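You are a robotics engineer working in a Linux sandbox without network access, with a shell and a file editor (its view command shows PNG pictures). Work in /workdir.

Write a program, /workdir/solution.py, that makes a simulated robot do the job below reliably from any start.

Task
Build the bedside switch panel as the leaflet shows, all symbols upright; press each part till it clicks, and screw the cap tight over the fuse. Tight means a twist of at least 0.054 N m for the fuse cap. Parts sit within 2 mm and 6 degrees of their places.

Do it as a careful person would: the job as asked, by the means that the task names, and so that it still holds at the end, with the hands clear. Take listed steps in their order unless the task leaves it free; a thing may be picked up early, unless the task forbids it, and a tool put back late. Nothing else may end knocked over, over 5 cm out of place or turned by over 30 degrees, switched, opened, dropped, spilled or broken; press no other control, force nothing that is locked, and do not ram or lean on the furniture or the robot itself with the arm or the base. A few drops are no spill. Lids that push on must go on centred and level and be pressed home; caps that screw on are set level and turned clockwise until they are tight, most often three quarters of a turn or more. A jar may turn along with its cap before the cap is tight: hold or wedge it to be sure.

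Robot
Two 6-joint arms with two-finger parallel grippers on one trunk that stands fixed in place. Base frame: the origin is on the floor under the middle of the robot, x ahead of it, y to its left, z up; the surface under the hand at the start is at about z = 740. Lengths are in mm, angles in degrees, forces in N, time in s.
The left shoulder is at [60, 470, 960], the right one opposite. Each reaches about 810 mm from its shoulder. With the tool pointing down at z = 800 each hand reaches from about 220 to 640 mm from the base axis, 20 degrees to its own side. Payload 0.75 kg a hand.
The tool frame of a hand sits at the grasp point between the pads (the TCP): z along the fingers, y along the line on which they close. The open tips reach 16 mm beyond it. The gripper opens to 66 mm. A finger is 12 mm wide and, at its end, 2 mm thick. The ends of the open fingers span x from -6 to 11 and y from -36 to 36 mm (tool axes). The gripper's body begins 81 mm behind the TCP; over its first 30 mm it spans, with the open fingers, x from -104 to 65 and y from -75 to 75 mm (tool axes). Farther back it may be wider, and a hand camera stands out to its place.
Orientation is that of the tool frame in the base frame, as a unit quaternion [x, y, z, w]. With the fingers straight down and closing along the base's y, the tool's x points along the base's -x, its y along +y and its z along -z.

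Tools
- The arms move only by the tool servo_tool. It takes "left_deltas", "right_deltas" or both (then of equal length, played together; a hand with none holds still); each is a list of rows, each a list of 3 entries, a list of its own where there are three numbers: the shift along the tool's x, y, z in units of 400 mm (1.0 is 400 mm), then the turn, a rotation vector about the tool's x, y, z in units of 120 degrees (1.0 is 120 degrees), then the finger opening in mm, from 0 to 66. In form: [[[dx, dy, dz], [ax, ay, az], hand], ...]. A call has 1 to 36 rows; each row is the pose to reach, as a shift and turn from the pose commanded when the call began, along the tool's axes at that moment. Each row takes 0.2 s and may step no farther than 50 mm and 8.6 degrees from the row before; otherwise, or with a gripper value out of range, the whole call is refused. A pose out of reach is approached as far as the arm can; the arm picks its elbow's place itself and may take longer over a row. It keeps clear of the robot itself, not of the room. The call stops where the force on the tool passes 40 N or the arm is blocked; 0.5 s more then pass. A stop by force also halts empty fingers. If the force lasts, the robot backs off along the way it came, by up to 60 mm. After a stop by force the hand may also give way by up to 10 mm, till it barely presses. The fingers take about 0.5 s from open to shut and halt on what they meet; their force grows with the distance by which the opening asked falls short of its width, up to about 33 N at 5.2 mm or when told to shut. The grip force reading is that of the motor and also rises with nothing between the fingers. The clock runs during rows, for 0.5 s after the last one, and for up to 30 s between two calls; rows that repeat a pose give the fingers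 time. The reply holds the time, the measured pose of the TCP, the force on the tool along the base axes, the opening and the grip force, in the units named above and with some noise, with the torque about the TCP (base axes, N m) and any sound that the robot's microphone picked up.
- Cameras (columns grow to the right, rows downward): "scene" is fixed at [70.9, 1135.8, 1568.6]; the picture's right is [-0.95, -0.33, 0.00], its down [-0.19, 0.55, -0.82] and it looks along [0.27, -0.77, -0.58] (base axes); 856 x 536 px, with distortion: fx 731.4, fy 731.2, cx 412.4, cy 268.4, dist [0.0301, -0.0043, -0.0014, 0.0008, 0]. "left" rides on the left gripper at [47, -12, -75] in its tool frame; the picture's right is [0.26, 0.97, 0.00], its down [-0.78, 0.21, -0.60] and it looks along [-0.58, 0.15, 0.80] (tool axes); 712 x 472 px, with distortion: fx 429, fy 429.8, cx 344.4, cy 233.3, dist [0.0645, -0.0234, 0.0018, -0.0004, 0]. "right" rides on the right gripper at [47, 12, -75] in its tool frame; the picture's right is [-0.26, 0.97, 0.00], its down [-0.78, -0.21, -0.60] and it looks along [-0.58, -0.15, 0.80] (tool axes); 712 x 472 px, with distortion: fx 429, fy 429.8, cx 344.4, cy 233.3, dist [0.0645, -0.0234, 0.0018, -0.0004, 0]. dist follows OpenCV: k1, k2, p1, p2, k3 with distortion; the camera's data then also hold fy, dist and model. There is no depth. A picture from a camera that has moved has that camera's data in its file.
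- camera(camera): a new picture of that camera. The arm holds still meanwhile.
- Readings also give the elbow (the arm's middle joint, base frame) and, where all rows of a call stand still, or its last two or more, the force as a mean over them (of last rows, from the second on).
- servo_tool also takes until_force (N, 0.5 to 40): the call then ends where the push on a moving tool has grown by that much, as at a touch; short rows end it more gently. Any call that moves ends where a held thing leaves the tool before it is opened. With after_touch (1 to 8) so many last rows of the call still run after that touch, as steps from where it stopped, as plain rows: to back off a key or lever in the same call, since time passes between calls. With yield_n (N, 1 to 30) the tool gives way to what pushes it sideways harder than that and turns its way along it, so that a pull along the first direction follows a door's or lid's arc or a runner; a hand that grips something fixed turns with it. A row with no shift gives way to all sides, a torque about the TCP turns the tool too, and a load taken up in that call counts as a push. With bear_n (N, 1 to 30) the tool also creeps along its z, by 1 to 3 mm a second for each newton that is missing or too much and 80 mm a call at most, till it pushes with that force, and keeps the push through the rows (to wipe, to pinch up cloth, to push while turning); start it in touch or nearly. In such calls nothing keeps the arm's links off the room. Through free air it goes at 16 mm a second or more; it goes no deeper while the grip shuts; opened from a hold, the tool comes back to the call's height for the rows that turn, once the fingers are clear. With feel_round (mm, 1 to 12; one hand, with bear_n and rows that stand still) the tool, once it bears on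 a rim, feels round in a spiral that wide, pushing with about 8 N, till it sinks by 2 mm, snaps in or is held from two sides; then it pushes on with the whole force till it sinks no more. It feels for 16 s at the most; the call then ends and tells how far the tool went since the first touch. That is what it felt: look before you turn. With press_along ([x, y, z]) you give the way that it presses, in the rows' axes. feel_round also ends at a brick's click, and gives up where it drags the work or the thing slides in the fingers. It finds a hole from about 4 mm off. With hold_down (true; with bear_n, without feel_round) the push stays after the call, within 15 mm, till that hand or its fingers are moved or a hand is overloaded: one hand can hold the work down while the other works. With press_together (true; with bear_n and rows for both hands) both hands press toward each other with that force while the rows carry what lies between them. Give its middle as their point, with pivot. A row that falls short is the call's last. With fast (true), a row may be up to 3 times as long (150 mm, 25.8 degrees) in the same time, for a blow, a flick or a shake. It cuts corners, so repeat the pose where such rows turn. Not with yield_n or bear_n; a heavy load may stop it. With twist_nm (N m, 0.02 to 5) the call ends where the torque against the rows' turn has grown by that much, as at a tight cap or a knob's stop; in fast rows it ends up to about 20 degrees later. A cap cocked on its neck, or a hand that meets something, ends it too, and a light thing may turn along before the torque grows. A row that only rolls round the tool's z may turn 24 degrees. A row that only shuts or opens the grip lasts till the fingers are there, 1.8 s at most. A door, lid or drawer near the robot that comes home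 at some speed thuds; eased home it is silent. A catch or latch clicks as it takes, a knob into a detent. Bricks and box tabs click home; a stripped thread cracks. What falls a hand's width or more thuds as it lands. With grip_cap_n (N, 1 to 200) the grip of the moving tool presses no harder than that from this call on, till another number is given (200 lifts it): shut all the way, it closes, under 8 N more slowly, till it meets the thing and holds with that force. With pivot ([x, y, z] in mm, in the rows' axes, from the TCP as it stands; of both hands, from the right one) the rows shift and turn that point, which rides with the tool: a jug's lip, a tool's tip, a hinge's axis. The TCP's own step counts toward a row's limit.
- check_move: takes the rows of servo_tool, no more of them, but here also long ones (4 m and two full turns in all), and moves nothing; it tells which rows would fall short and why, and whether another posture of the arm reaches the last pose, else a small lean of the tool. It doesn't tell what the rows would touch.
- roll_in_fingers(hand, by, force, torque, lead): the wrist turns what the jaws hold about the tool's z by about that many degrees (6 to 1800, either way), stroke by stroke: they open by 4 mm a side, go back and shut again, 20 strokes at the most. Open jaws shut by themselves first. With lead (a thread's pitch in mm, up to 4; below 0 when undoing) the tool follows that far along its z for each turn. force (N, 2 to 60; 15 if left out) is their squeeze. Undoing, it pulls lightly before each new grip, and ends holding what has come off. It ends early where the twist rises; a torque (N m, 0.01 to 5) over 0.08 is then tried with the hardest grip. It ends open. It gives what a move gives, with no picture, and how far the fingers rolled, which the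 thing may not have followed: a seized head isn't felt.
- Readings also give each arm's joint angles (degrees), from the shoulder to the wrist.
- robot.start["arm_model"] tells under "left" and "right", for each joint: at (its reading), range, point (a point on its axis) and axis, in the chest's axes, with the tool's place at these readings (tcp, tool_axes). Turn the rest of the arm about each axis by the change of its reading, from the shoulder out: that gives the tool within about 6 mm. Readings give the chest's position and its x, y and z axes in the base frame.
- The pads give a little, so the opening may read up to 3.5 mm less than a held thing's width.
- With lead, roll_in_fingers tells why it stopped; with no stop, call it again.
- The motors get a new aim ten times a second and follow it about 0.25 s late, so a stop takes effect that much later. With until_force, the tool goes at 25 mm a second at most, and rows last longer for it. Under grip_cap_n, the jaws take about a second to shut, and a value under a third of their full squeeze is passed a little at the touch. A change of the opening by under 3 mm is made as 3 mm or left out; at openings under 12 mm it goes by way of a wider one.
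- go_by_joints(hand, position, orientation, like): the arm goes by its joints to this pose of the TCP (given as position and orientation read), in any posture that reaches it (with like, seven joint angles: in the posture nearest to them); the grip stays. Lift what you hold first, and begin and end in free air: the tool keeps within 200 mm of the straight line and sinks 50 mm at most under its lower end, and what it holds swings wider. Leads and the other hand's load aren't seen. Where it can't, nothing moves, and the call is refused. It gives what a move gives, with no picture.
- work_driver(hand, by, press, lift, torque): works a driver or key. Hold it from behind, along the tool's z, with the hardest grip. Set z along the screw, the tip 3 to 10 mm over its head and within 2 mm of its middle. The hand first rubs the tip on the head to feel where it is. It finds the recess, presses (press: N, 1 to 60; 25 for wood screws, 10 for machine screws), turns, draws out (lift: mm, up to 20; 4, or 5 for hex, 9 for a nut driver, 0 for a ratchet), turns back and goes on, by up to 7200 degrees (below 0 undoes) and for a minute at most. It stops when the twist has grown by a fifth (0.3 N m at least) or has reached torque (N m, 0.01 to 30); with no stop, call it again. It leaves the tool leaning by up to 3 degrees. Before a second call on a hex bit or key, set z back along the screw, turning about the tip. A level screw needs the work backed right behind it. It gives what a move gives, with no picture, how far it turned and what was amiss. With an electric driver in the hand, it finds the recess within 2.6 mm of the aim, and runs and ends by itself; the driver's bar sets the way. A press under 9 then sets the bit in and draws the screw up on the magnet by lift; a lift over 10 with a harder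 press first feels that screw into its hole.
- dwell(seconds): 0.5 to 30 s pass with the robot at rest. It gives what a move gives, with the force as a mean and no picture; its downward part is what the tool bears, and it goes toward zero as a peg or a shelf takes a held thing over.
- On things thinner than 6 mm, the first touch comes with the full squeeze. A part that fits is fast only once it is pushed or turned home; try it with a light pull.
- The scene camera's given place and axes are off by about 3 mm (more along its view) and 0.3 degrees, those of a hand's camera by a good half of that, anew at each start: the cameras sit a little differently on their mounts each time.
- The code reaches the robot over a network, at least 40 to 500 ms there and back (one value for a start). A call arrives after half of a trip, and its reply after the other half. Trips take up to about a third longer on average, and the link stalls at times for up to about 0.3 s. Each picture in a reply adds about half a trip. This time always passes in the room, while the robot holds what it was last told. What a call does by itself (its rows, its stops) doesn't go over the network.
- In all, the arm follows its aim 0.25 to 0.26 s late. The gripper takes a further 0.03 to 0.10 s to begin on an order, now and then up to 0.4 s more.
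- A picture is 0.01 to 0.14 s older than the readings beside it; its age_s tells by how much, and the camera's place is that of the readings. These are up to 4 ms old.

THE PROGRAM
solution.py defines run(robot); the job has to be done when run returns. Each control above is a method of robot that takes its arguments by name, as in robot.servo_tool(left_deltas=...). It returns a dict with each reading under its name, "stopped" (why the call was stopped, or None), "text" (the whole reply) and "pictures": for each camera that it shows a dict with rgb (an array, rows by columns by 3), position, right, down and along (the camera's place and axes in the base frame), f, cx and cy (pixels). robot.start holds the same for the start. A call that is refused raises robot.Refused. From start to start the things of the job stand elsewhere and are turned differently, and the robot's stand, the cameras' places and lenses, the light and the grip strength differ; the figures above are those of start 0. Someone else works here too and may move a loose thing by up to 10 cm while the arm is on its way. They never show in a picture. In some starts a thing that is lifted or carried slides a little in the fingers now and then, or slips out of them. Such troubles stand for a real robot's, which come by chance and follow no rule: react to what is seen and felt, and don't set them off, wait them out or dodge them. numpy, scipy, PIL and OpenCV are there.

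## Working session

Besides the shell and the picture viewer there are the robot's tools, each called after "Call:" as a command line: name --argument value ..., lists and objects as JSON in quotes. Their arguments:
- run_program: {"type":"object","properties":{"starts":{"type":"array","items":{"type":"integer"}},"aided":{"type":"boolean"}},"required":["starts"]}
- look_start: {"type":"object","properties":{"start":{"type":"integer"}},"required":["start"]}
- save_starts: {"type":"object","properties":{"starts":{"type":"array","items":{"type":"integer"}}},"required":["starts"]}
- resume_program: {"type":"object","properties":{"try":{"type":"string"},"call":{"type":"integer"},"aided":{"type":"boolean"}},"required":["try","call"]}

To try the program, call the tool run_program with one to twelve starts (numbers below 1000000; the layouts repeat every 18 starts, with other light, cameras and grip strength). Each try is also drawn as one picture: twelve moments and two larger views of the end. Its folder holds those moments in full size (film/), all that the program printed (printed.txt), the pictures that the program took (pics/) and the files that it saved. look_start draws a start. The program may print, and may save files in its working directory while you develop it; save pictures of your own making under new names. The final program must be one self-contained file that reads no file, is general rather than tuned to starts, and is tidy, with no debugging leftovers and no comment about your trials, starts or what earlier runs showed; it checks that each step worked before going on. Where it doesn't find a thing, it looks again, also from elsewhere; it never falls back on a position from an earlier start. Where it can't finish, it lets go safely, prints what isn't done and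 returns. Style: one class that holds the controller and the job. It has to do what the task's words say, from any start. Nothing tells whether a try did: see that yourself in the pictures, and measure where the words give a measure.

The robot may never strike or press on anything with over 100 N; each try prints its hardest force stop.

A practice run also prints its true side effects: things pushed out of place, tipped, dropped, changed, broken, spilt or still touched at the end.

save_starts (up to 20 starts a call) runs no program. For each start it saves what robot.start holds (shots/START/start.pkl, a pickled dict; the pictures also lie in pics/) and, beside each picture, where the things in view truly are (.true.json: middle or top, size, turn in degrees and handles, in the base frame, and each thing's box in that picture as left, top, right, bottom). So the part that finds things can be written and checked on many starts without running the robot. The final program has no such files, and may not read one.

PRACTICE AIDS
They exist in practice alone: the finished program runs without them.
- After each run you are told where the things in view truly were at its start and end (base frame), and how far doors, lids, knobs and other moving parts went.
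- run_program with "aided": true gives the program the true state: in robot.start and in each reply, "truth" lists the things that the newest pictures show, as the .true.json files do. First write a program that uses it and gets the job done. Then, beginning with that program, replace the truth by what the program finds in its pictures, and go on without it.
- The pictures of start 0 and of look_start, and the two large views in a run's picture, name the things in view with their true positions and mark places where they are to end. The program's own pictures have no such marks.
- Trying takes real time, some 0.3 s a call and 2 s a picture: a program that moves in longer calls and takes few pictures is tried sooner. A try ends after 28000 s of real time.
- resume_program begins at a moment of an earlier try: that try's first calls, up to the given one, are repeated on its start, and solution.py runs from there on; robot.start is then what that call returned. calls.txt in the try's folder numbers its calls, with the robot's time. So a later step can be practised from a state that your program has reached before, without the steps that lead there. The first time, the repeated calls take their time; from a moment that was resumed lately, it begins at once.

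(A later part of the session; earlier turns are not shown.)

```bash
cd /workdir && cat src/k_handle.py
```

```text
    # ------------------------------------------------------------ handling

    def observe(self, thing, pictures):
        """Updates a thing's pose from pictures taken near it. False if it isn't there."""
        if thing.kind == 'fuse' and not thing.fallen:
            return self.observe(self.block, pictures) and self.find_fuse(pictures)
        fit = self.fit_near(thing, pictures, thing.pose)
        enough = 0.68 if thing.shape.radius > 50 else 1 if not thing.checked else 0.52 if thing.kind in ROUND else 0.6
        if fit.count > 20 and fit.share > enough:
            thing.pose = fit.pose
        elif not self.find(thing, pictures, square(centre(thing), 20 + thing.shape.radius / 5), thing.fallen):
            if thing.kind not in MODULES or fit.count <= 20 or fit.share < 0.62:
                return False
            thing.pose = fit.pose  # a module all right, but of another colour
        self.clutter[spread(stamp([thing]), 12) > 0] = 0
        thing.checked = True
        for picture in reversed(pictures):
            if thing.kind not in MARKS or self.read_face(thing, picture):
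                break
        return True

    def nearer_hand(self, point):
        return min(SIDE, key=lambda hand: norm(point - shoulder(hand)) + 300 * bool(self.arms[hand].held))

    def inspect(self, thing, hand=None, turns=((-35, -10), (35, -20))):
        """Looks at a thing from near by."""
        pictures = self.views(hand or self.nearer_hand(centre(thing)), centre(thing), 150 + thing.shape.radius, turns)
        return bool(pictures) and self.observe(thing, pictures)

    def track_down(self, thing, pictures, region):
        """Looks from near by at the places that pictures suggest for a thing. False if it is at none of them."""
        if thing.kind == 'fuse' and not thing.fallen:
            return self.find(thing, pictures, region) and self.inspect(thing)
        tried = []
        for _, pose in self.trials(thing, pictures, region, thing.fallen, 0.5):
            if len(tried) < 4 and all(apart(pose, other)[0] > 25 for other in tried):
                tried.append(pose)
                thing.pose, thing.known, thing.checked = pose, False, False
                if self.inspect(thing) and thing.pose is not None:
                    return True
        thing.pose = None
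        return False

    def relocate(self, thing):
        """Looks for a thing round where it last was, then all over the table."""
        last, thing.pose, thing.checked = thing.pose, None, False
        if last is not None:
            point = np.r_[last[:2, 3], TABLE + 15]
            pictures = self.views(self.nearer_hand(point), point, 300, ((-45, -15), (0, -25), (45, -15)))
            if self.track_down(thing, pictures, square(point, 150)):
                return
        for skew in (25, -25):
            pictures = self.survey('left', skew) + self.survey('right', skew)
            if thing.kind in MODULES:
                self.share_out(pictures)
            if thing.pose is not None and self.inspect(thing) and thing.pose is not None \
                    or self.track_down(thing, pictures, AREA):
                return
        thing.pose = None
        raise Setback('it is nowhere to be seen')

    def peer(self, thing, hand, tool):
        """Takes the hand to where it sees what it is about to grip."""
        target = tool[:3, 3] + 12 * tool[:3, 2]
        poses = np.array([shift(*target) @ shift(*-tool[:3, 3]) @ tool @ shift(x=back, z=-away)
                          for away in (72, 90, 110, 135) for back in (12, -5)])
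        fine = np.isfinite(self.effort(hand, poses, 66, self.terrain(), 8))
        self.travel(hand, poses[fine.argmax()] if fine.any() else shift(z=55) @ tool, 66)
        return self.snap(hand)

    def take(self, thing, choose):
        """Grips a thing as a plan has it, after a last look. Gives the plan."""
        plan = choose()
        for _ in range(6):
            hand, tool = plan.hand, thing.pose @ plan.grip
            if not self.observe(thing, [self.peer(thing, hand, tool)]):
                self.relocate(thing)
                plan = choose()
                continue
            if thing.pose is None:
                self.relocate(thing)
            if any(np.greater(apart(tool, thing.pose @ plan.grip), (5, 4))):
                plan = choose()
            if thing.kind in MARKS and not thing.known and (plan.spot is None or thing.kind in ROUND):
                self.inspect(thing, hand, [(angle + self.random.uniform(-15, 15), 15) for angle in (-60, 0, 60)])
                if thing.pose is None:
                    self.relocate(thing)
                plan = choose()
                continue
            distance, angle = apart(tool, thing.pose @ plan.grip)
            if plan.hand == hand and distance < 25 and angle < 32:
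                break
        else:
            raise Setback('it could not be made out')
        arm, tool = self.arms[hand], thing.pose @ plan.grip
        self.settle(hand, shift(z=14) @ tool @ shift(z=-14), 1.2, 2, opening=min(plan.width + 15, 66))
        if self.settle(hand, tool, 1.0, 3, step=6) and abs(self.fingers(hand, 0) - plan.width + 1) < 3.5:
            arm.held, arm.hold, arm.grip = thing, arm.width, inv(thing.pose) @ self.tool(hand)
            arm.grip = arm.grip @ shift(y=(inv(arm.grip) @ plan.grip)[1, 3])
            return plan
        self.release(hand, plan.width + 15)
        thing.checked = False
        raise Setback('the fingers missed it')

    def release(self, hand, opening=None, lift=45):
        """Opens the fingers and lifts the hand."""
        arm = self.arms[hand]
        arm.held = None
        self.fingers(hand, min(66, arm.width + 12 if opening is None else opening))
        self.slide(hand, shift(z=lift) @ self.tool(hand), step=15)

    def bands(self, pose, picture):
        """From 0 to 2: how well the fuse's look speaks for a pose. Its body and its top are lighter than its caps."""
        camera = self.camera(picture)
        side = 2.5 * unit((inv(pose) @ camera)[:3, 3] * [1, 1, 0])
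        pixels = project(picture, camera, apply(pose, np.array([side + 3.5 * Z, side + 6.5 * Z, side + 23 * Z, 25 * Z])))
        foot, body, head, top = np.log(sample(blur(picture.rgb[..., 2], 1.5), pixels[None])[0] + 6)
        return np.clip((body - foot) / 0.3, 0, 1) + np.clip((top - head) / 0.6, 0, 1)

    def check_hold(self, hand):
        """Looks how the held part sits in the fingers. Gives the picture."""
        arm, picture = self.arms[hand], self.snap(hand)
        thing, pads = arm.held, arm.grip @ shift(z=12)

        def slipped(freedom, reach, *slips):
            return [self.fit(thing, [picture], freedom, thing.pose @ pads @ shift(x, 0, z) @ turn('y', angle) @ inv(pads),
                             reach=reach, joint=pads) for x, z, angle in product(*slips)]

        def merit(fit):
            distance, angle = apart(fit.pose @ pads, thing.pose @ pads)
            return fit.share + 0.3 * self.bands(fit.pose, picture) - distance ** 2 / 200 - angle / 500

        if thing.kind == 'fuse':
            top = project(picture, self.camera(picture), apply(thing.pose, 25 * Z))[0]
            cv2.circle(picture.mask, tuple(np.int32(top)), 22, 1, -1)  # it shows between the fingers
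            fit = max(slipped(PINCHED, 3.5, np.arange(-3, 4, 1.5), [0], range(-24, 25, 6)), key=merit)
        else:
            fits = slipped(HELD, 7, [0], [0], [0])
            if fits[0].share < 0.6:
                fits += slipped(HELD, 5, (-4, 0, 4), (0, 4), range(-24, 25, 12))
            fit = max(fits, key=lambda fit: fit.share)
        if fit.share > 0.45 and fit.count > 20:
            thing.pose, arm.grip = fit.pose, inv(fit.pose) @ self.tool(hand)
        return picture

    def put(self, hand, pose):
        """Sets the held part down at a pose on the table."""
        arm = self.arms[hand]
        thing = arm.held
        self.travel(hand, shift(z=22) @ pose @ arm.grip)
        self.check_hold(hand)
        tool = pose @ arm.grip
        tool[2, 3] += max(0, 0.5 - lowest(tool, finger_points(arm.width), stamp([])))
        self.settle(hand, shift(z=6) @ tool, 1.5, 2, step=10)
        self.slide(hand, tool, step=3)
        thing.pose = shift(*(self.tool(hand) - tool)[:2, 3]) @ pose
        self.release(hand)

    def put_away(self, hand):
        """Sets the held part down wherever that can be done with the grip that it has."""
        arm = self.arms[hand]
        terrain = self.terrain(arm.held)
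        poses, drawback = self.places(arm.held, terrain)
        ways = Record(poses=arm.grip[None], widths=np.array([arm.width]))
        cost = self.grip_efforts(arm.held, ways, poses, terrain)[list(SIDE).index(hand), :, 0] + drawback
        below = shift(z=-lowest(arm.held.pose, foot_points(arm.held.shape), terrain.heights)) @ arm.held.pose
        self.put(hand, poses[cost.argmin()] if np.isfinite(cost).any() else below)

    def set_aside(self, thing):
        plan = self.take(thing, lambda: self.plan(thing, aside=True))
        self.put(plan.hand, plan.spot)

    def make_room(self, thing):
        """Looks more closely round a part for which no grip is free, and if need be sets a neighbour aside."""
        pictures = self.views(self.nearer_hand(centre(thing)), centre(thing), 220, ((-60, -10), (0, 10), (60, -10)))
        if not pictures or not self.observe(thing, pictures):
            self.relocate(thing)
        self.carve(pictures)
        try:
            self.plan(thing)
        except Setback:
            near = [other for other in self.others(thing, thing.pose) if other.kind in SMALL]
            if near:
                self.set_aside(min(near, key=lambda other: norm(centre(other) - centre(thing))))
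        self.blocked = None

    def plan_drag(self):
        """The grip on a wall of the base from which a straight pull, which lets it swing, ends nearest to its berth."""
        ways, terrain = grips('base'), self.terrain(self.panel)
        points = ways.poses[:, :3, 3] * [1, 1, 0]
        way = [np.tile(self.panel.pose, (len(points), 1, 1))]
        pull = (apply(self.berth, points) - apply(self.panel.pose, points)) / 24
        for _ in range(24):
            lever = np.einsum('nij,nj->ni', way[-1][:, :3, :3], points)
            swing = np.degrees(np.cross(lever, pull)[:, 2] / (BASE_SWING ** 2 + norm(lever, axis=1) ** 2))
            way.append(shift(*pull.T) @ way[-1] @ shift(*points.T) @ turn('z', swing) @ shift(*-points.T))
        way = np.array(way)
        tools = way @ ways.poses
        cost = apart(way[-1], self.berth)[1] / 5 + 0.1 * self.crossings(way[::4], terrain.heights > 0).sum(0)
        cost = cost + [self.effort(hand, tools[::12], 19, terrain).sum(0) for hand in SIDE] - self.poised(tools[0])
        side, index = np.unravel_index(cost.argmin(), cost.shape)
        if not np.isfinite(cost.min()):
            raise Setback('no hand reaches the base')
        return Record(hand=list(SIDE)[side], grip=ways.poses[index], width=4, spot=way[1:, index])

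    def clear_lane(self):
        """Sets aside the small parts that the base would run into."""
        for _ in self.parts:
            way = self.plan_drag().spot
            way = [Record(shape=self.panel.shape, pose=pose) for pose in (*way[::2], *line(way[-1], self.berth, 15, 5))]
            self.lane |= spread(stamp(way), 12) > 0
            blocking = [thing for thing in self.others(self.panel)
                        if thing.kind in SMALL and self.lane[stamp([thing]) > 0].any()]
            if not blocking:
                break
            self.set_aside(max(blocking, key=lambda thing: abs(centre(thing)[1])))

    def bring_base(self):
        """Pulls the base to where both hands can work on it."""
        for thing in (self.panel, *self.parts):
            if thing.pose is None:
                self.relocate(thing)
        if self.berth is None:
            self.berth = self.choose_berth()
        for _ in range(5):
            self.clear_lane()
            plan = self.take(self.panel, self.plan_drag)
            hand, grip = plan.hand, self.arms[plan.hand].grip
            self.follow(hand, self.angles(hand, plan.spot @ grip))
            self.settle(hand, plan.spot[-1] @ grip, 3, 2)
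            self.panel.pose, self.panel.checked = plan.spot[-1], False
            self.release(hand)
            if not self.inspect(self.panel, hand):
                self.relocate(self.panel)
            distance, angle = apart(self.panel.pose, self.berth)
            efforts = self.berth_efforts(np.array([self.panel.pose, self.berth]))
            if distance < 25 and angle < 15 and efforts[0] < efforts[1] + 1.5:
                break
        else:
            raise Setback('it does not come to its place')
        pictures = [picture for hand in (hand, self.other(hand)) for distance, angle, lean in PANEL_VIEWS
                    for picture in self.views(hand, centre(self.panel), distance, [(angle, lean)])]
        good, share = self.calibrate_by(pictures, [self.panel])
        if share < 0.6:
            raise Setback('the pictures of it do not agree')
        self.keep(good)
        self.berth, self.moored, self.lane[:] = None, True, False
```

```bash
cd /workdir && cat src/a_geometry.py src/b_shapes.py
```

```text
"""Builds the bedside switch panel with two arms and their hand cameras."""
import re
from functools import cache
from itertools import product
from types import SimpleNamespace as Record

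import cv2
import numpy as np
from numpy.linalg import inv, norm
from scipy import ndimage
from scipy.optimize import least_squares, linear_sum_assignment
from scipy.spatial import ConvexHull
from scipy.spatial.transform import Rotation

# ---------------------------------------------------------------- geometry (mm, degrees, N)

TABLE = 740.0
X, Y, Z = np.eye(3)


def shift(x=0.0, y=0.0, z=0.0):
    """Translation as a 4 x 4 pose; arrays give a stack of poses."""
    offset = np.stack(np.broadcast_arrays(x, y, z), -1)
    pose = np.tile(np.eye(4), offset.shape[:-1] + (1, 1))
    pose[..., :3, 3] = offset
    return pose


def turn(axis, angle):
    """Rotation about 'x', 'y' or 'z' as a 4 x 4 pose; arrays give a stack of poses."""
    i, j = {'x': (1, 2), 'y': (2, 0), 'z': (0, 1)}[axis]
    angle = np.radians(angle)
    pose = np.tile(np.eye(4), np.shape(angle) + (1, 1))
    pose[..., i, i] = pose[..., j, j] = np.cos(angle)
    pose[..., j, i] = np.sin(angle)
    pose[..., i, j] = -np.sin(angle)
    return pose


def from_vector(vector):
    """Pose from a shift and a rotation vector."""
    pose = shift(*vector[:3])
    pose[:3, :3] = Rotation.from_rotvec(vector[3:], degrees=True).as_matrix()
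    return pose


def to_vector(pose):
    spin = Rotation.from_matrix(pose[..., :3, :3]).as_rotvec(degrees=True)
    return np.concatenate([pose[..., :3, 3], spin], -1)


def apply(pose, points):
    return points @ np.swapaxes(pose[..., :3, :3], -1, -2) + pose[..., None, :3, 3]


def between(first, second, share):
    """The pose that lies this share of the straight way from one pose to another."""
    return first @ from_vector(to_vector(inv(first) @ second) * share)


def apart(first, second):
    """Distance and angle between two poses."""
    step = to_vector(inv(first) @ second)
    return norm(step[..., :3], axis=-1), norm(step[..., 3:], axis=-1)


def line(first, second, step, swing=7.0):
    """Poses on the straight way from one pose to another, no more than a step and a swing apart."""
    distance, angle = apart(first, second)
    count = int(max(distance / step, angle / swing)) + 1
    return np.array([between(first, second, (k + 1) / count) for k in range(count)])


def heading(pose):
    return np.degrees(np.arctan2(pose[..., 1, 0], pose[..., 0, 0]))


def wrap(angle):
    return (angle + 180) % 360 - 180


def unit(vectors):
    return vectors / (norm(vectors, axis=-1, keepdims=True) + 1e-9)


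# ---------------------------------------------------------------- the arms

SIDE = {'left': 1, 'right': -1}
UPPER_ARM, FOREARM, WRIST, TIP = (60.0, 0.0, 300.0), 300.0, 199.8, 16.0
JOINT_RANGE = np.array([[-110, -60, 22, -135, 12, -170], [110, 66, 172, 135, 121, 170]])
# An arm's errors: joint zeros, elbow sag, the shoulder's shift and tilt, the camera's shift and turn on its mount.
ERROR_SPREAD = np.array([1, 0.7, 0.7, 3, 3, 3, 0.1, 10, 6, 3, 0.4, 0.6, 2, 2, 2, 0.2, 0.2, 0.2])
HAND_BALLS = np.array([(0, 0, 0, 58), (0, 38, -62, 65), (0, -38, -62, 65), (-85, 0, -115, 57), (38, 0, -95, 58)])
JOINT_GIVE = np.array([0.2, 0.23, 0.22, 0.4, 0.4, 0.4])  # degrees per N m


def shoulder(hand):
    return np.array([60.0, 470.0 * SIDE[hand], 960.0])


def link_poses(hand, q):
    """Poses of the six joints and of the tool for joint angles q."""
    s, q = -SIDE[hand], np.moveaxis(q, -1, 0)
    steps = [shift(*shoulder(hand)) @ turn('z', s * q[0]), turn('y', q[1]),
             shift(*UPPER_ARM) @ turn('y', q[2] - 90), shift(FOREARM) @ turn('x', s * q[3]),
             turn('y', q[4]), turn('x', s * q[5]), turn('y', 90) @ shift(z=WRIST)]
    for k in range(1, 7):
        steps[k] = steps[k - 1] @ steps[k]
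    return steps


def forward(hand, q):
    return link_poses(hand, q)[-1]


def inverse(hand, pose):
    """Joint angles for a tool pose (elbow up, wrist bent down); NaN where it is too far."""
    s = -SIDE[hand]
    wrist = pose[..., :3, 3] - WRIST * pose[..., :3, 2] - shoulder(hand)
    span, upper, crank = norm(wrist, axis=-1), norm(UPPER_ARM), np.arctan2(UPPER_ARM[0], UPPER_ARM[2])
    with np.errstate(invalid='ignore'):
        lift = np.arccos((upper ** 2 + span ** 2 - FOREARM ** 2) / (2 * upper * span))
        bend = np.arccos((upper ** 2 + FOREARM ** 2 - span ** 2) / (2 * upper * FOREARM))
    q1 = np.degrees(np.arctan2(wrist[..., 1], wrist[..., 0]))
    q2 = 90 - np.degrees(np.arcsin(wrist[..., 2] / span) + lift + crank)
    q3 = 180 - np.degrees(bend - crank)
    rest = turn('y', 90 - q2 - q3) @ turn('z', -q1) @ pose @ turn('y', -90)
    q4 = np.degrees(np.arctan2(rest[..., 1, 0], -rest[..., 2, 0]))
    q5 = np.degrees(np.arccos(np.clip(rest[..., 0, 0], -1, 1)))
    q6 = np.degrees(np.arctan2(rest[..., 0, 1], rest[..., 0, 2]))
    return np.stack([s * q1, q2, q3, s * q4, q5, s * q6], -1)


def body_gap(hand, poses):
    """How far the hand, taken as a few balls, stays off the robot's stand and the column of its own arm."""
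    x, y, z = np.moveaxis(apply(poses, HAND_BALLS[:, :3]), -1, 0)
    stand = np.hypot((x - 157).clip(0), (z - 815).clip(0))
    column = np.hypot((np.hypot(x - 60, y - 470 * SIDE[hand]) - 78).clip(0), (z - 891).clip(0))
    return (np.minimum(stand, column) - HAND_BALLS[:, 3]).min(-1)


def levers(hand, q):
    """Joint torques (N m) for each newton on the fingertips, 6 x 3."""
    links = link_poses(hand, q)
    tip = links[6][:3, 3] + TIP * links[6][:3, 2]
    s = -SIDE[hand]
    axes = [s * Z, Y, Y, s * X, Y, s * X]
    return np.array([np.cross(link[:3, :3] @ axis, tip - link[:3, 3]) for link, axis in zip(links, axes)]) / 1000


def weight_torques(q):
    """Rough torques (N m) of the arm's own weight at the shoulder and the elbow."""
    upper, fore = np.radians(q[..., 1]), np.radians(q[..., 1] + q[..., 2] - 90)
    hand = np.cos(fore) * np.cos(np.radians(q[..., 4])) \
        - np.sin(fore) * np.sin(np.radians(q[..., 4])) * np.cos(np.radians(q[..., 3]))
    elbow = 4.4 * np.cos(fore) + 0.75 * hand
    return elbow + 7.9 * np.sin(upper) + 1.6 * np.cos(upper), elbow


def joint_lag(q):
    """Middle and half width of the band in which an aim leaves a joint standing at q."""
    at_shoulder, at_elbow = weight_torques(q)
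    return (np.array([0, -0.128 * at_shoulder, -0.07 * at_elbow, 0, -0.13, 0]),
            np.array([0.16, 0.3 + 0.055 * abs(at_shoulder), 0.36, 0.15, 0.21, 0.18]))


def footing(hand, errors):
    """The move that takes an arm from where it is read to stand to where it does."""
    return shift(*shoulder(hand)) @ from_vector(np.r_[errors[7:12], 0]) @ shift(*-shoulder(hand))


def true_tool(hand, errors, q):
    """Where the tool truly is at the read angles q."""
    q = q + errors[:6]
    q[..., 2] += errors[6] * (weight_torques(q)[1] - 4)
    return footing(hand, errors) @ forward(hand, q)


def read_angles(hand, errors, pose):
    """The joint readings at which the tool truly has this pose."""
    q = inverse(hand, inv(footing(hand, errors)) @ pose)
    q[..., 2] -= errors[6] * (weight_torques(q)[1] - 4)
    return q - errors[:6]


def tool_at(tip, bearing, lean=0.0):
    """Tool pose with its fingertips at a point and its camera toward a bearing; lean lowers the camera."""
    return shift(*np.moveaxis(np.asarray(tip, float), -1, 0)) @ turn('z', bearing) @ turn('x', 180) \
        @ turn('y', -np.asarray(lean)) @ shift(z=-TIP)

# ---------------------------------------------------------------- shapes: unions of convex solids


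def outline(width, length, corner=0.0, at=(0, 0)):
    """Corners of a rectangle, cut off by this much."""
    return [(at[0] + sx * (width / 2 - dx), at[1] + sy * (length / 2 - dy))
            for sx in (-1, 1) for sy in (-1, 1) for dx, dy in {(corner, 0), (0, corner)}]


def circle(radius, at=(0, 0)):
    angle = np.arange(12) * np.pi / 6
    return np.add(at, 1.02 * radius * np.c_[np.cos(angle), np.sin(angle)])


def prism(points, *levels):
    return np.array([(x, y, z) for x, y in points for z in levels], float)


def box(x, y, z):
    return prism([(a, b) for a in x for b in y], *z)


def walls(width, length, corner, inner_x, inner_y, z):
    """Four solids round a rectangular hole."""
    outer = outline(width, length, corner)
    ends = [[p for p in outer if p[0] * s > 0] + [(s * inner_x, -length / 2), (s * inner_x, length / 2)]
            for s in (-1, 1)]
    return [prism(end, *z) for end in ends] + \
           [box((-inner_x, inner_x), (s * inner_y, s * length / 2), z) for s in (-1, 1)]


def make_shape(*groups, step=2.5):
    """A shape from (colour, solid, ...) groups: its planes, its corners and points along its edges."""
    solids = [(colour, solid) for colour, *members in groups for solid in members]
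    planes, edges = np.tile([0, 0, 1e-6, -1.0], (len(solids), 14, 1)), []
    for k, (_, corners) in enumerate(solids):
        hull = ConvexHull(corners)
        own = hull.equations[np.unique(hull.equations.round(3), axis=0, return_index=True)[1]]
        planes[k, :len(own)] = own
        for i, j in zip(*np.nonzero(hull.neighbors > np.arange(len(hull.simplices))[:, None])):
            first, second = hull.equations[[i, hull.neighbors[i, j]], :3]
            start, end = corners[np.delete(hull.simplices[i], j)]
            if first @ second < 0.999 and norm(end - start) > 1.2:
                count = max(1, int(norm(end - start) / step))
                edges += [(start + (end - start) * (n + 0.5) / count, (end - start) / norm(end - start), first, second)
                          for n in range(count)]
    points, along, first, second = np.moveaxis(np.array(edges), 1, 0)
    filled = sum(depth_in(planes, points + 0.2 * (a * first + b * second)) > 0.001 for a, b in ((1, -1), (-1, 1), (1, 1)))
    keep = filled % 2 == 0  # an outer or an inner edge, not a mere joint between two solids
    corners = np.vstack([solid for _, solid in solids])
    return Record(solids=solids, planes=planes, corners=corners, middle=(corners.min(0) + corners.max(0)) / 2,
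                  radius=norm(np.ptp(corners, axis=0)) / 2, points=points[keep], along=along[keep],
                  faces=np.stack([first, second], 1)[keep])


def depth_in(planes, points):
    """How deep the points lie in the solids; below zero about how far outside."""
    return -(points @ planes[:, :, :3].reshape(-1, 3).T + planes[:, :, 3].ravel()) \
        .reshape(len(points), len(planes), -1).max(2).min(1)


def cast(planes, origins, ways, shrink=0.0):
    """How far each ray runs till it enters each solid (inf if it does not)."""
    height = np.einsum('spk,nk->nsp', planes[..., :3], origins) + planes[..., 3] + shrink
    rate = np.einsum('spk,nk->nsp', planes[..., :3], ways) + 1e-9
    enter = np.where(rate < 0, -height / rate, 0).max(2)
    leave = np.where(rate > 0, -height / rate, np.inf).min(2)
    return np.where(enter < leave, enter, np.inf)


PITCH, ROW, FACE = 22.5, 35.0, 30.8
BASE_SWING = 120.0  # about how far from its middle the table's friction holds the base


def module_shape(width, colour, *extra):
    body = np.vstack([prism(outline(width - 6.3, 36.2), 0), prism(outline(width - 2.5, 40), 2.5, 21)])
    return make_shape(('dark', body), (colour, prism(outline(width, 44.8), 21, FACE)), *extra)


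def switch_shape(colour):
    rocker = np.vstack([prism(outline(19.7, 41.8), FACE), box((-9.85, 9.85), [-20.9], [FACE + 3.9]),
                        box((-9.85, 9.85), [20.9], [FACE + 0.7])])
    return module_shape(21.8, colour, (colour, rocker))


def frame_shape():
    z = (5, 10.6)
    bars = [box((s * (x - 1), s * (x + 1)), (s * 14.5, s * 55.5), z) for s in (-1, 1) for x in (-45, -22.5, 0, 22.5)]
    arrow = prism([(-12, -58.5), (12, -58.5), (0, -72)], 10.6, 10.9)
    lips = [box((-60, 60), (s * 65, s * 67), (0, 5)) for s in (-1, 1)]
    return make_shape(('slate', *walls(198, 148, 3, 66.5, 55.5, z), box((-66.5, 66.5), (-14.5, 14.5), z), *bars, *lips),
                      ('yellow', arrow), step=5)


def cover_shape():
    return make_shape(('gold', *walls(206, 156, 4, 68.5, 58.25, (4, 9.6)), box((-68.5, 68.5), (-11.75, 11.75), (4, 9.6)),
                       *walls(206, 156, 4, 99, 75, (0, 4))), step=4)


def base_shape():
    gland = apply(shift(0, -74, 31) @ turn('x', 90), prism(circle(11), 0, 13))
    return make_shape(('brown', prism(outline(216, 172, 2), 0, 15.5)), ('black', gland),
                      ('cream', *walls(198, 148, 3, 95, 70, (15.5, 52)), box((-95, 95), (-70, 70), (15.5, 19))), step=6)


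SHAPES = {
    'base': base_shape(), 'frame': frame_shape(), 'cover': cover_shape(),
    'block': make_shape(('wood', prism(outline(64, 112), 0, 10)), step=5),
    'light': switch_shape('white'), 'lamp': switch_shape('grey'), 'cooling': switch_shape('blue'),
    'privacy': switch_shape('red'), 'housekeeping': switch_shape('green'),
    'charger': module_shape(21.8, 'sooty'), 'socket': module_shape(44.5, 'white'),
    'holder': module_shape(21.8, 'yellow', ('yellow', prism(circle(5.5), FACE, 36))),
    'regulator': module_shape(44.5, 'white', ('white', prism(circle(3), FACE, 42))),
    'knob': make_shape(('steel', prism(circle(11.5), 0, 15)), step=1.5),
    'cap': make_shape(('black', prism(circle(8.6), 0, 19)), step=1.5),
    'fuse': make_shape(('steel', prism(circle(2.55), 0, 5), prism(circle(2.3), 1, 24), prism(circle(2.55), 20, 25)),
                       step=1.2),
}

ROCKERS = ('light', 'lamp', 'cooling', 'privacy', 'housekeeping')
NARROW = ROCKERS + ('charger', 'holder')
WIDE, ROUND, PLATES = ('socket', 'regulator'), ('knob', 'cap', 'fuse'), ('frame', 'cover')
MODULES, FLOORS = NARROW + WIDE, PLATES + ('block',)
SMALL = MODULES + ('knob', 'cap')


def new_thing(kind, seat=None, pose=None):
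    """pose: where it is believed to be; checked: seen from near by; known: its face has been read."""
    return Record(kind=kind, shape=SHAPES[kind], seat=seat, pose=pose, checked=False, known=False, fallen=False,
                  fitted=False)


def centre(thing):
    return apply(thing.pose, thing.shape.middle)[0]


def resting(shape, tilt):
    """The pose in which a shape, tilted so, lies on a level top, centred over the origin."""
    return shift(*-apply(tilt, shape.middle)[0, :2], -apply(tilt, shape.corners)[:, 2].min()) @ tilt


def symmetries(thing):
    """The turns that leave a small part's outline as it is."""
    if thing.kind in ROUND:
        return shift(*thing.shape.middle) @ turn('y', np.array([0, 180])) @ shift(*-thing.shape.middle)
    return turn('z', np.arange(0, 360, 90 if thing.kind in WIDE else 180))


def rests(thing, odd=False):
    """The ways in which a thing may be lying; odd adds those after a fall."""
    tilts = [np.eye(4)]
    if thing.kind in NARROW + ('knob', 'cap') or odd and thing.kind in WIDE + ROUND:
        tilts.append(turn('y', -90 if thing.kind in ROUND else -86))
    if odd and thing.kind in MODULES:
        tilts += [turn('x', 86), turn('x', 180)]
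    if thing.kind == 'knob':
        tilts.append(turn('y', -35))
    return [resting(thing.shape, tilt) for tilt in tilts]


def top_view(shape, pose, xs, ys):
    """Height and solid number of a shape's top over a grid; the height is -inf beside it."""
    origins = np.stack(np.meshgrid(xs, ys, [2000.0], indexing='ij'), -1).reshape(-1, 3)
    hits = cast(shape.planes, apply(inv(pose), origins), np.tile(-pose[2, :3], (len(origins), 1)))
    return (2000 - hits.min(1)).reshape(len(xs), -1), hits.argmin(1).reshape(len(xs), -1)


def overlap(first, second):
    """Whether two things would share their room."""
    return any(depth_in(b.shape.planes, apply(inv(b.pose) @ a.pose, (a.shape.middle + a.shape.corners) / 2)).max() > 0
               for a, b in ((first, second), (second, first)) if a.shape.radius < 2.5 * b.shape.radius)


def inside(point, thing, margin):
    """Whether a point lies over the outline of a level thing."""
    return (abs(apply(inv(thing.pose), point)[0, :2]) < thing.shape.corners[:, :2].max(0) + margin).all()


# Bars by which the plates can be held: their turn, distance from the middle, width, places along them, greatest lean.
WINDOWS = (-33.75, -11.25, 11.25, 33.75)
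BARS = {'frame': [(0, 0, 29, WINDOWS, 24), (0, 64.75, 18.5, WINDOWS, 24), (90, 82.75, 32.5, (-30, 30), 36)],
        'cover': [(0, 0, 23.5, WINDOWS, 36), (0, 68.1, 19.75, WINDOWS, 36), (90, 85.75, 34.5, (-26, 26), 36)]}


def grips(kind):
    """Ways to hold a part: the tool's pose on it, the width between the fingers, and whether it can be fitted so."""
    ways = []
    if kind == 'base':
        for side, along, bearing, lean in product(range(4), range(-78, 79, 13), (0, 180), (0, -18, 18, 33)):
            if abs(along) < (80, 55)[side % 2] and (side or abs(along) > 25):
                tip = [along, (-72, -97)[side % 2], 38]
                ways.append((turn('z', 90 * side) @ tool_at(tip, bearing, lean), 4, False))
    elif kind in PLATES:
        for spin, across, width, alongs, steepest in BARS[kind]:
            for side, along, bearing, lean in product((1, -1)[:1 + (across > 0)], alongs, (0, 180), range(-36, 37, 12)):
                tip = [along, side * across, (4.5 if kind == 'frame' else 5.8) + max(0, abs(lean) - 12) / 12]
                if abs(lean) <= steepest:
                    ways.append((turn('z', spin) @ tool_at(tip, bearing, lean), width, abs(lean) < 30))
    elif kind in MODULES:
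        for spin, tilt, bearing in product((0, 90), (0, 10, 20, 30, 41, 46, 65, 86, 110, 135, 180), (0, 180)):
            for sign in (1, -1)[:1 + (0 < tilt < 180)]:
                height, beyond = (26 + tilt / 12, 2) if tilt <= 30 else (26, 3 if tilt % 90 < 60 else 5)
                pose = shift(z=height) @ turn('z', spin) @ turn('y', sign * tilt) @ tool_at(-beyond * Z, bearing)
                ways.append((pose, 21.8 if spin and kind in NARROW else 44.8, not spin and tilt <= 30))
    else:
        width, _, length = np.ptp(SHAPES[kind].corners, axis=0) / [1.02, 1, 1]
        height, steepest = {'knob': (8.5, 25), 'cap': (11, 0), 'fuse': (21, 49)}[kind]
        for spin, tilt, beyond in product(range(0, 360, 30), (0, 12, 25, 41, 49, 68, 90, 131, 139, 180), (4, 1.5)):
            for sign in (1, -1)[:1 + (0 < tilt < 180)]:
                pose = shift(z=height if tilt <= 90 else length - height) @ turn('z', spin) @ turn('y', sign * tilt)
                ways.append((pose @ tool_at(-beyond * Z, 0), width, tilt <= steepest and (beyond > 2 or tilt > 40)))
        for bearing in (90, 270):
            ways.append((shift(z=length / 2) @ turn('y', 90) @ tool_at(-Z, bearing), length, False))
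    poses, widths, fits = map(np.array, zip(*ways))
    hidden = (poses[:, 2, 0] + 0.4).clip(0) * 3 * (kind == 'fuse')  # it shows best to a camera that is leant down
    return Record(poses=poses, widths=widths, fits=fits, hidden=hidden)


# ---------------------------------------------------------------- the leaflet


def slot(column, row, above=0.0):
    return shift((column - 2.5) * PITCH, row * ROW, 36.6 + above)


LEAFLET = [('frame', shift(z=47)), ('light', slot(0, 1)), ('light', slot(1, 1)), ('lamp', slot(2, 1)),
           ('cooling', slot(3, 1)), ('regulator', slot(4.5, 1)), ('socket', slot(0.5, -1)), ('charger', slot(2, -1)),
           ('privacy', slot(3, -1)), ('housekeeping', slot(4, -1)), ('holder', slot(5, -1)), ('cover', shift(z=53.6)),
           ('fuse', slot(5, -1, 22)), ('cap', slot(5, -1, 31.7)), ('knob', slot(4.5, 1, 32))]

# Heights over its seat: at which a part is looked at, at which it is lined up, and to which it must then sink.
STAGES = {'frame': (22, [9], [1]), 'module': (44, [37, 24], [17, 10]), 'cover': (28, [19, 14], [11]),
          'fuse': (24, [17], [11, 8.5, 6, 2]), 'cap': (26, [18, 8], [4]), 'knob': (24, [14], [6, 2])}
# Where it is aimed, try by try: toward the shoulder, since a touch drives the hand outward, and across that.
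AIMS = [(1.2, 0), (1.8, -0.5), (2, 0.5), (0.3, 0), (1, -1.2), (1, 1.2), (2.7, -1), (2.7, 1),
        (1.5, 0), (3, 0), (0, -1), (0, 1), (1.8, -2), (1.8, 2), (-0.8, 0), (1.5, -0.5)]
# The forces down and across with which it is wiggled where it catches.
WIGGLES = {'module': [(6, 4), (6, 6)], 'fuse': [(2, 4), (3, 5)], 'cap': [(2, 4), (6, 4), (6, 4)],
           'knob': [(2, 4), (3, 6), (6, 5)]}

# What tells a part and which way is up: how its marks stand out in tone, their radius, and their places.
DARKER, LIGHTER, YELLOWER = -Z, Z, -Y
MARKS = {'light': (YELLOWER, 3, [(0, 7.8, 32.4)]), 'lamp': (DARKER, 3, [(0, 10, 32.4)]),
         'cooling': (LIGHTER, 3, [(0, 7.3, 32.4)]), 'privacy': (LIGHTER, 5.5, [(0, 7.5, 32.4)]),
         'housekeeping': (LIGHTER, 5, [(0, 7.5, 32.4)]), 'charger': (LIGHTER, 3, [(0, 11.5, FACE)]),
         'holder': (DARKER, 2.5, [(0, -15.5, FACE)]),
         'socket': (DARKER, 2.2, [(0, 12.5, FACE), (-9.6, -9, FACE), (9.6, -9, FACE)]),
         'regulator': (DARKER, 1.5, [(0, 17.9, FACE), (13.7, 11.5, FACE), (17.6, -3.1, FACE)]),
         'knob': (DARKER, 2.5, [(0, 0, 0)]), 'cap': (DARKER, 3.5, [(0, 0, 0)])}
```

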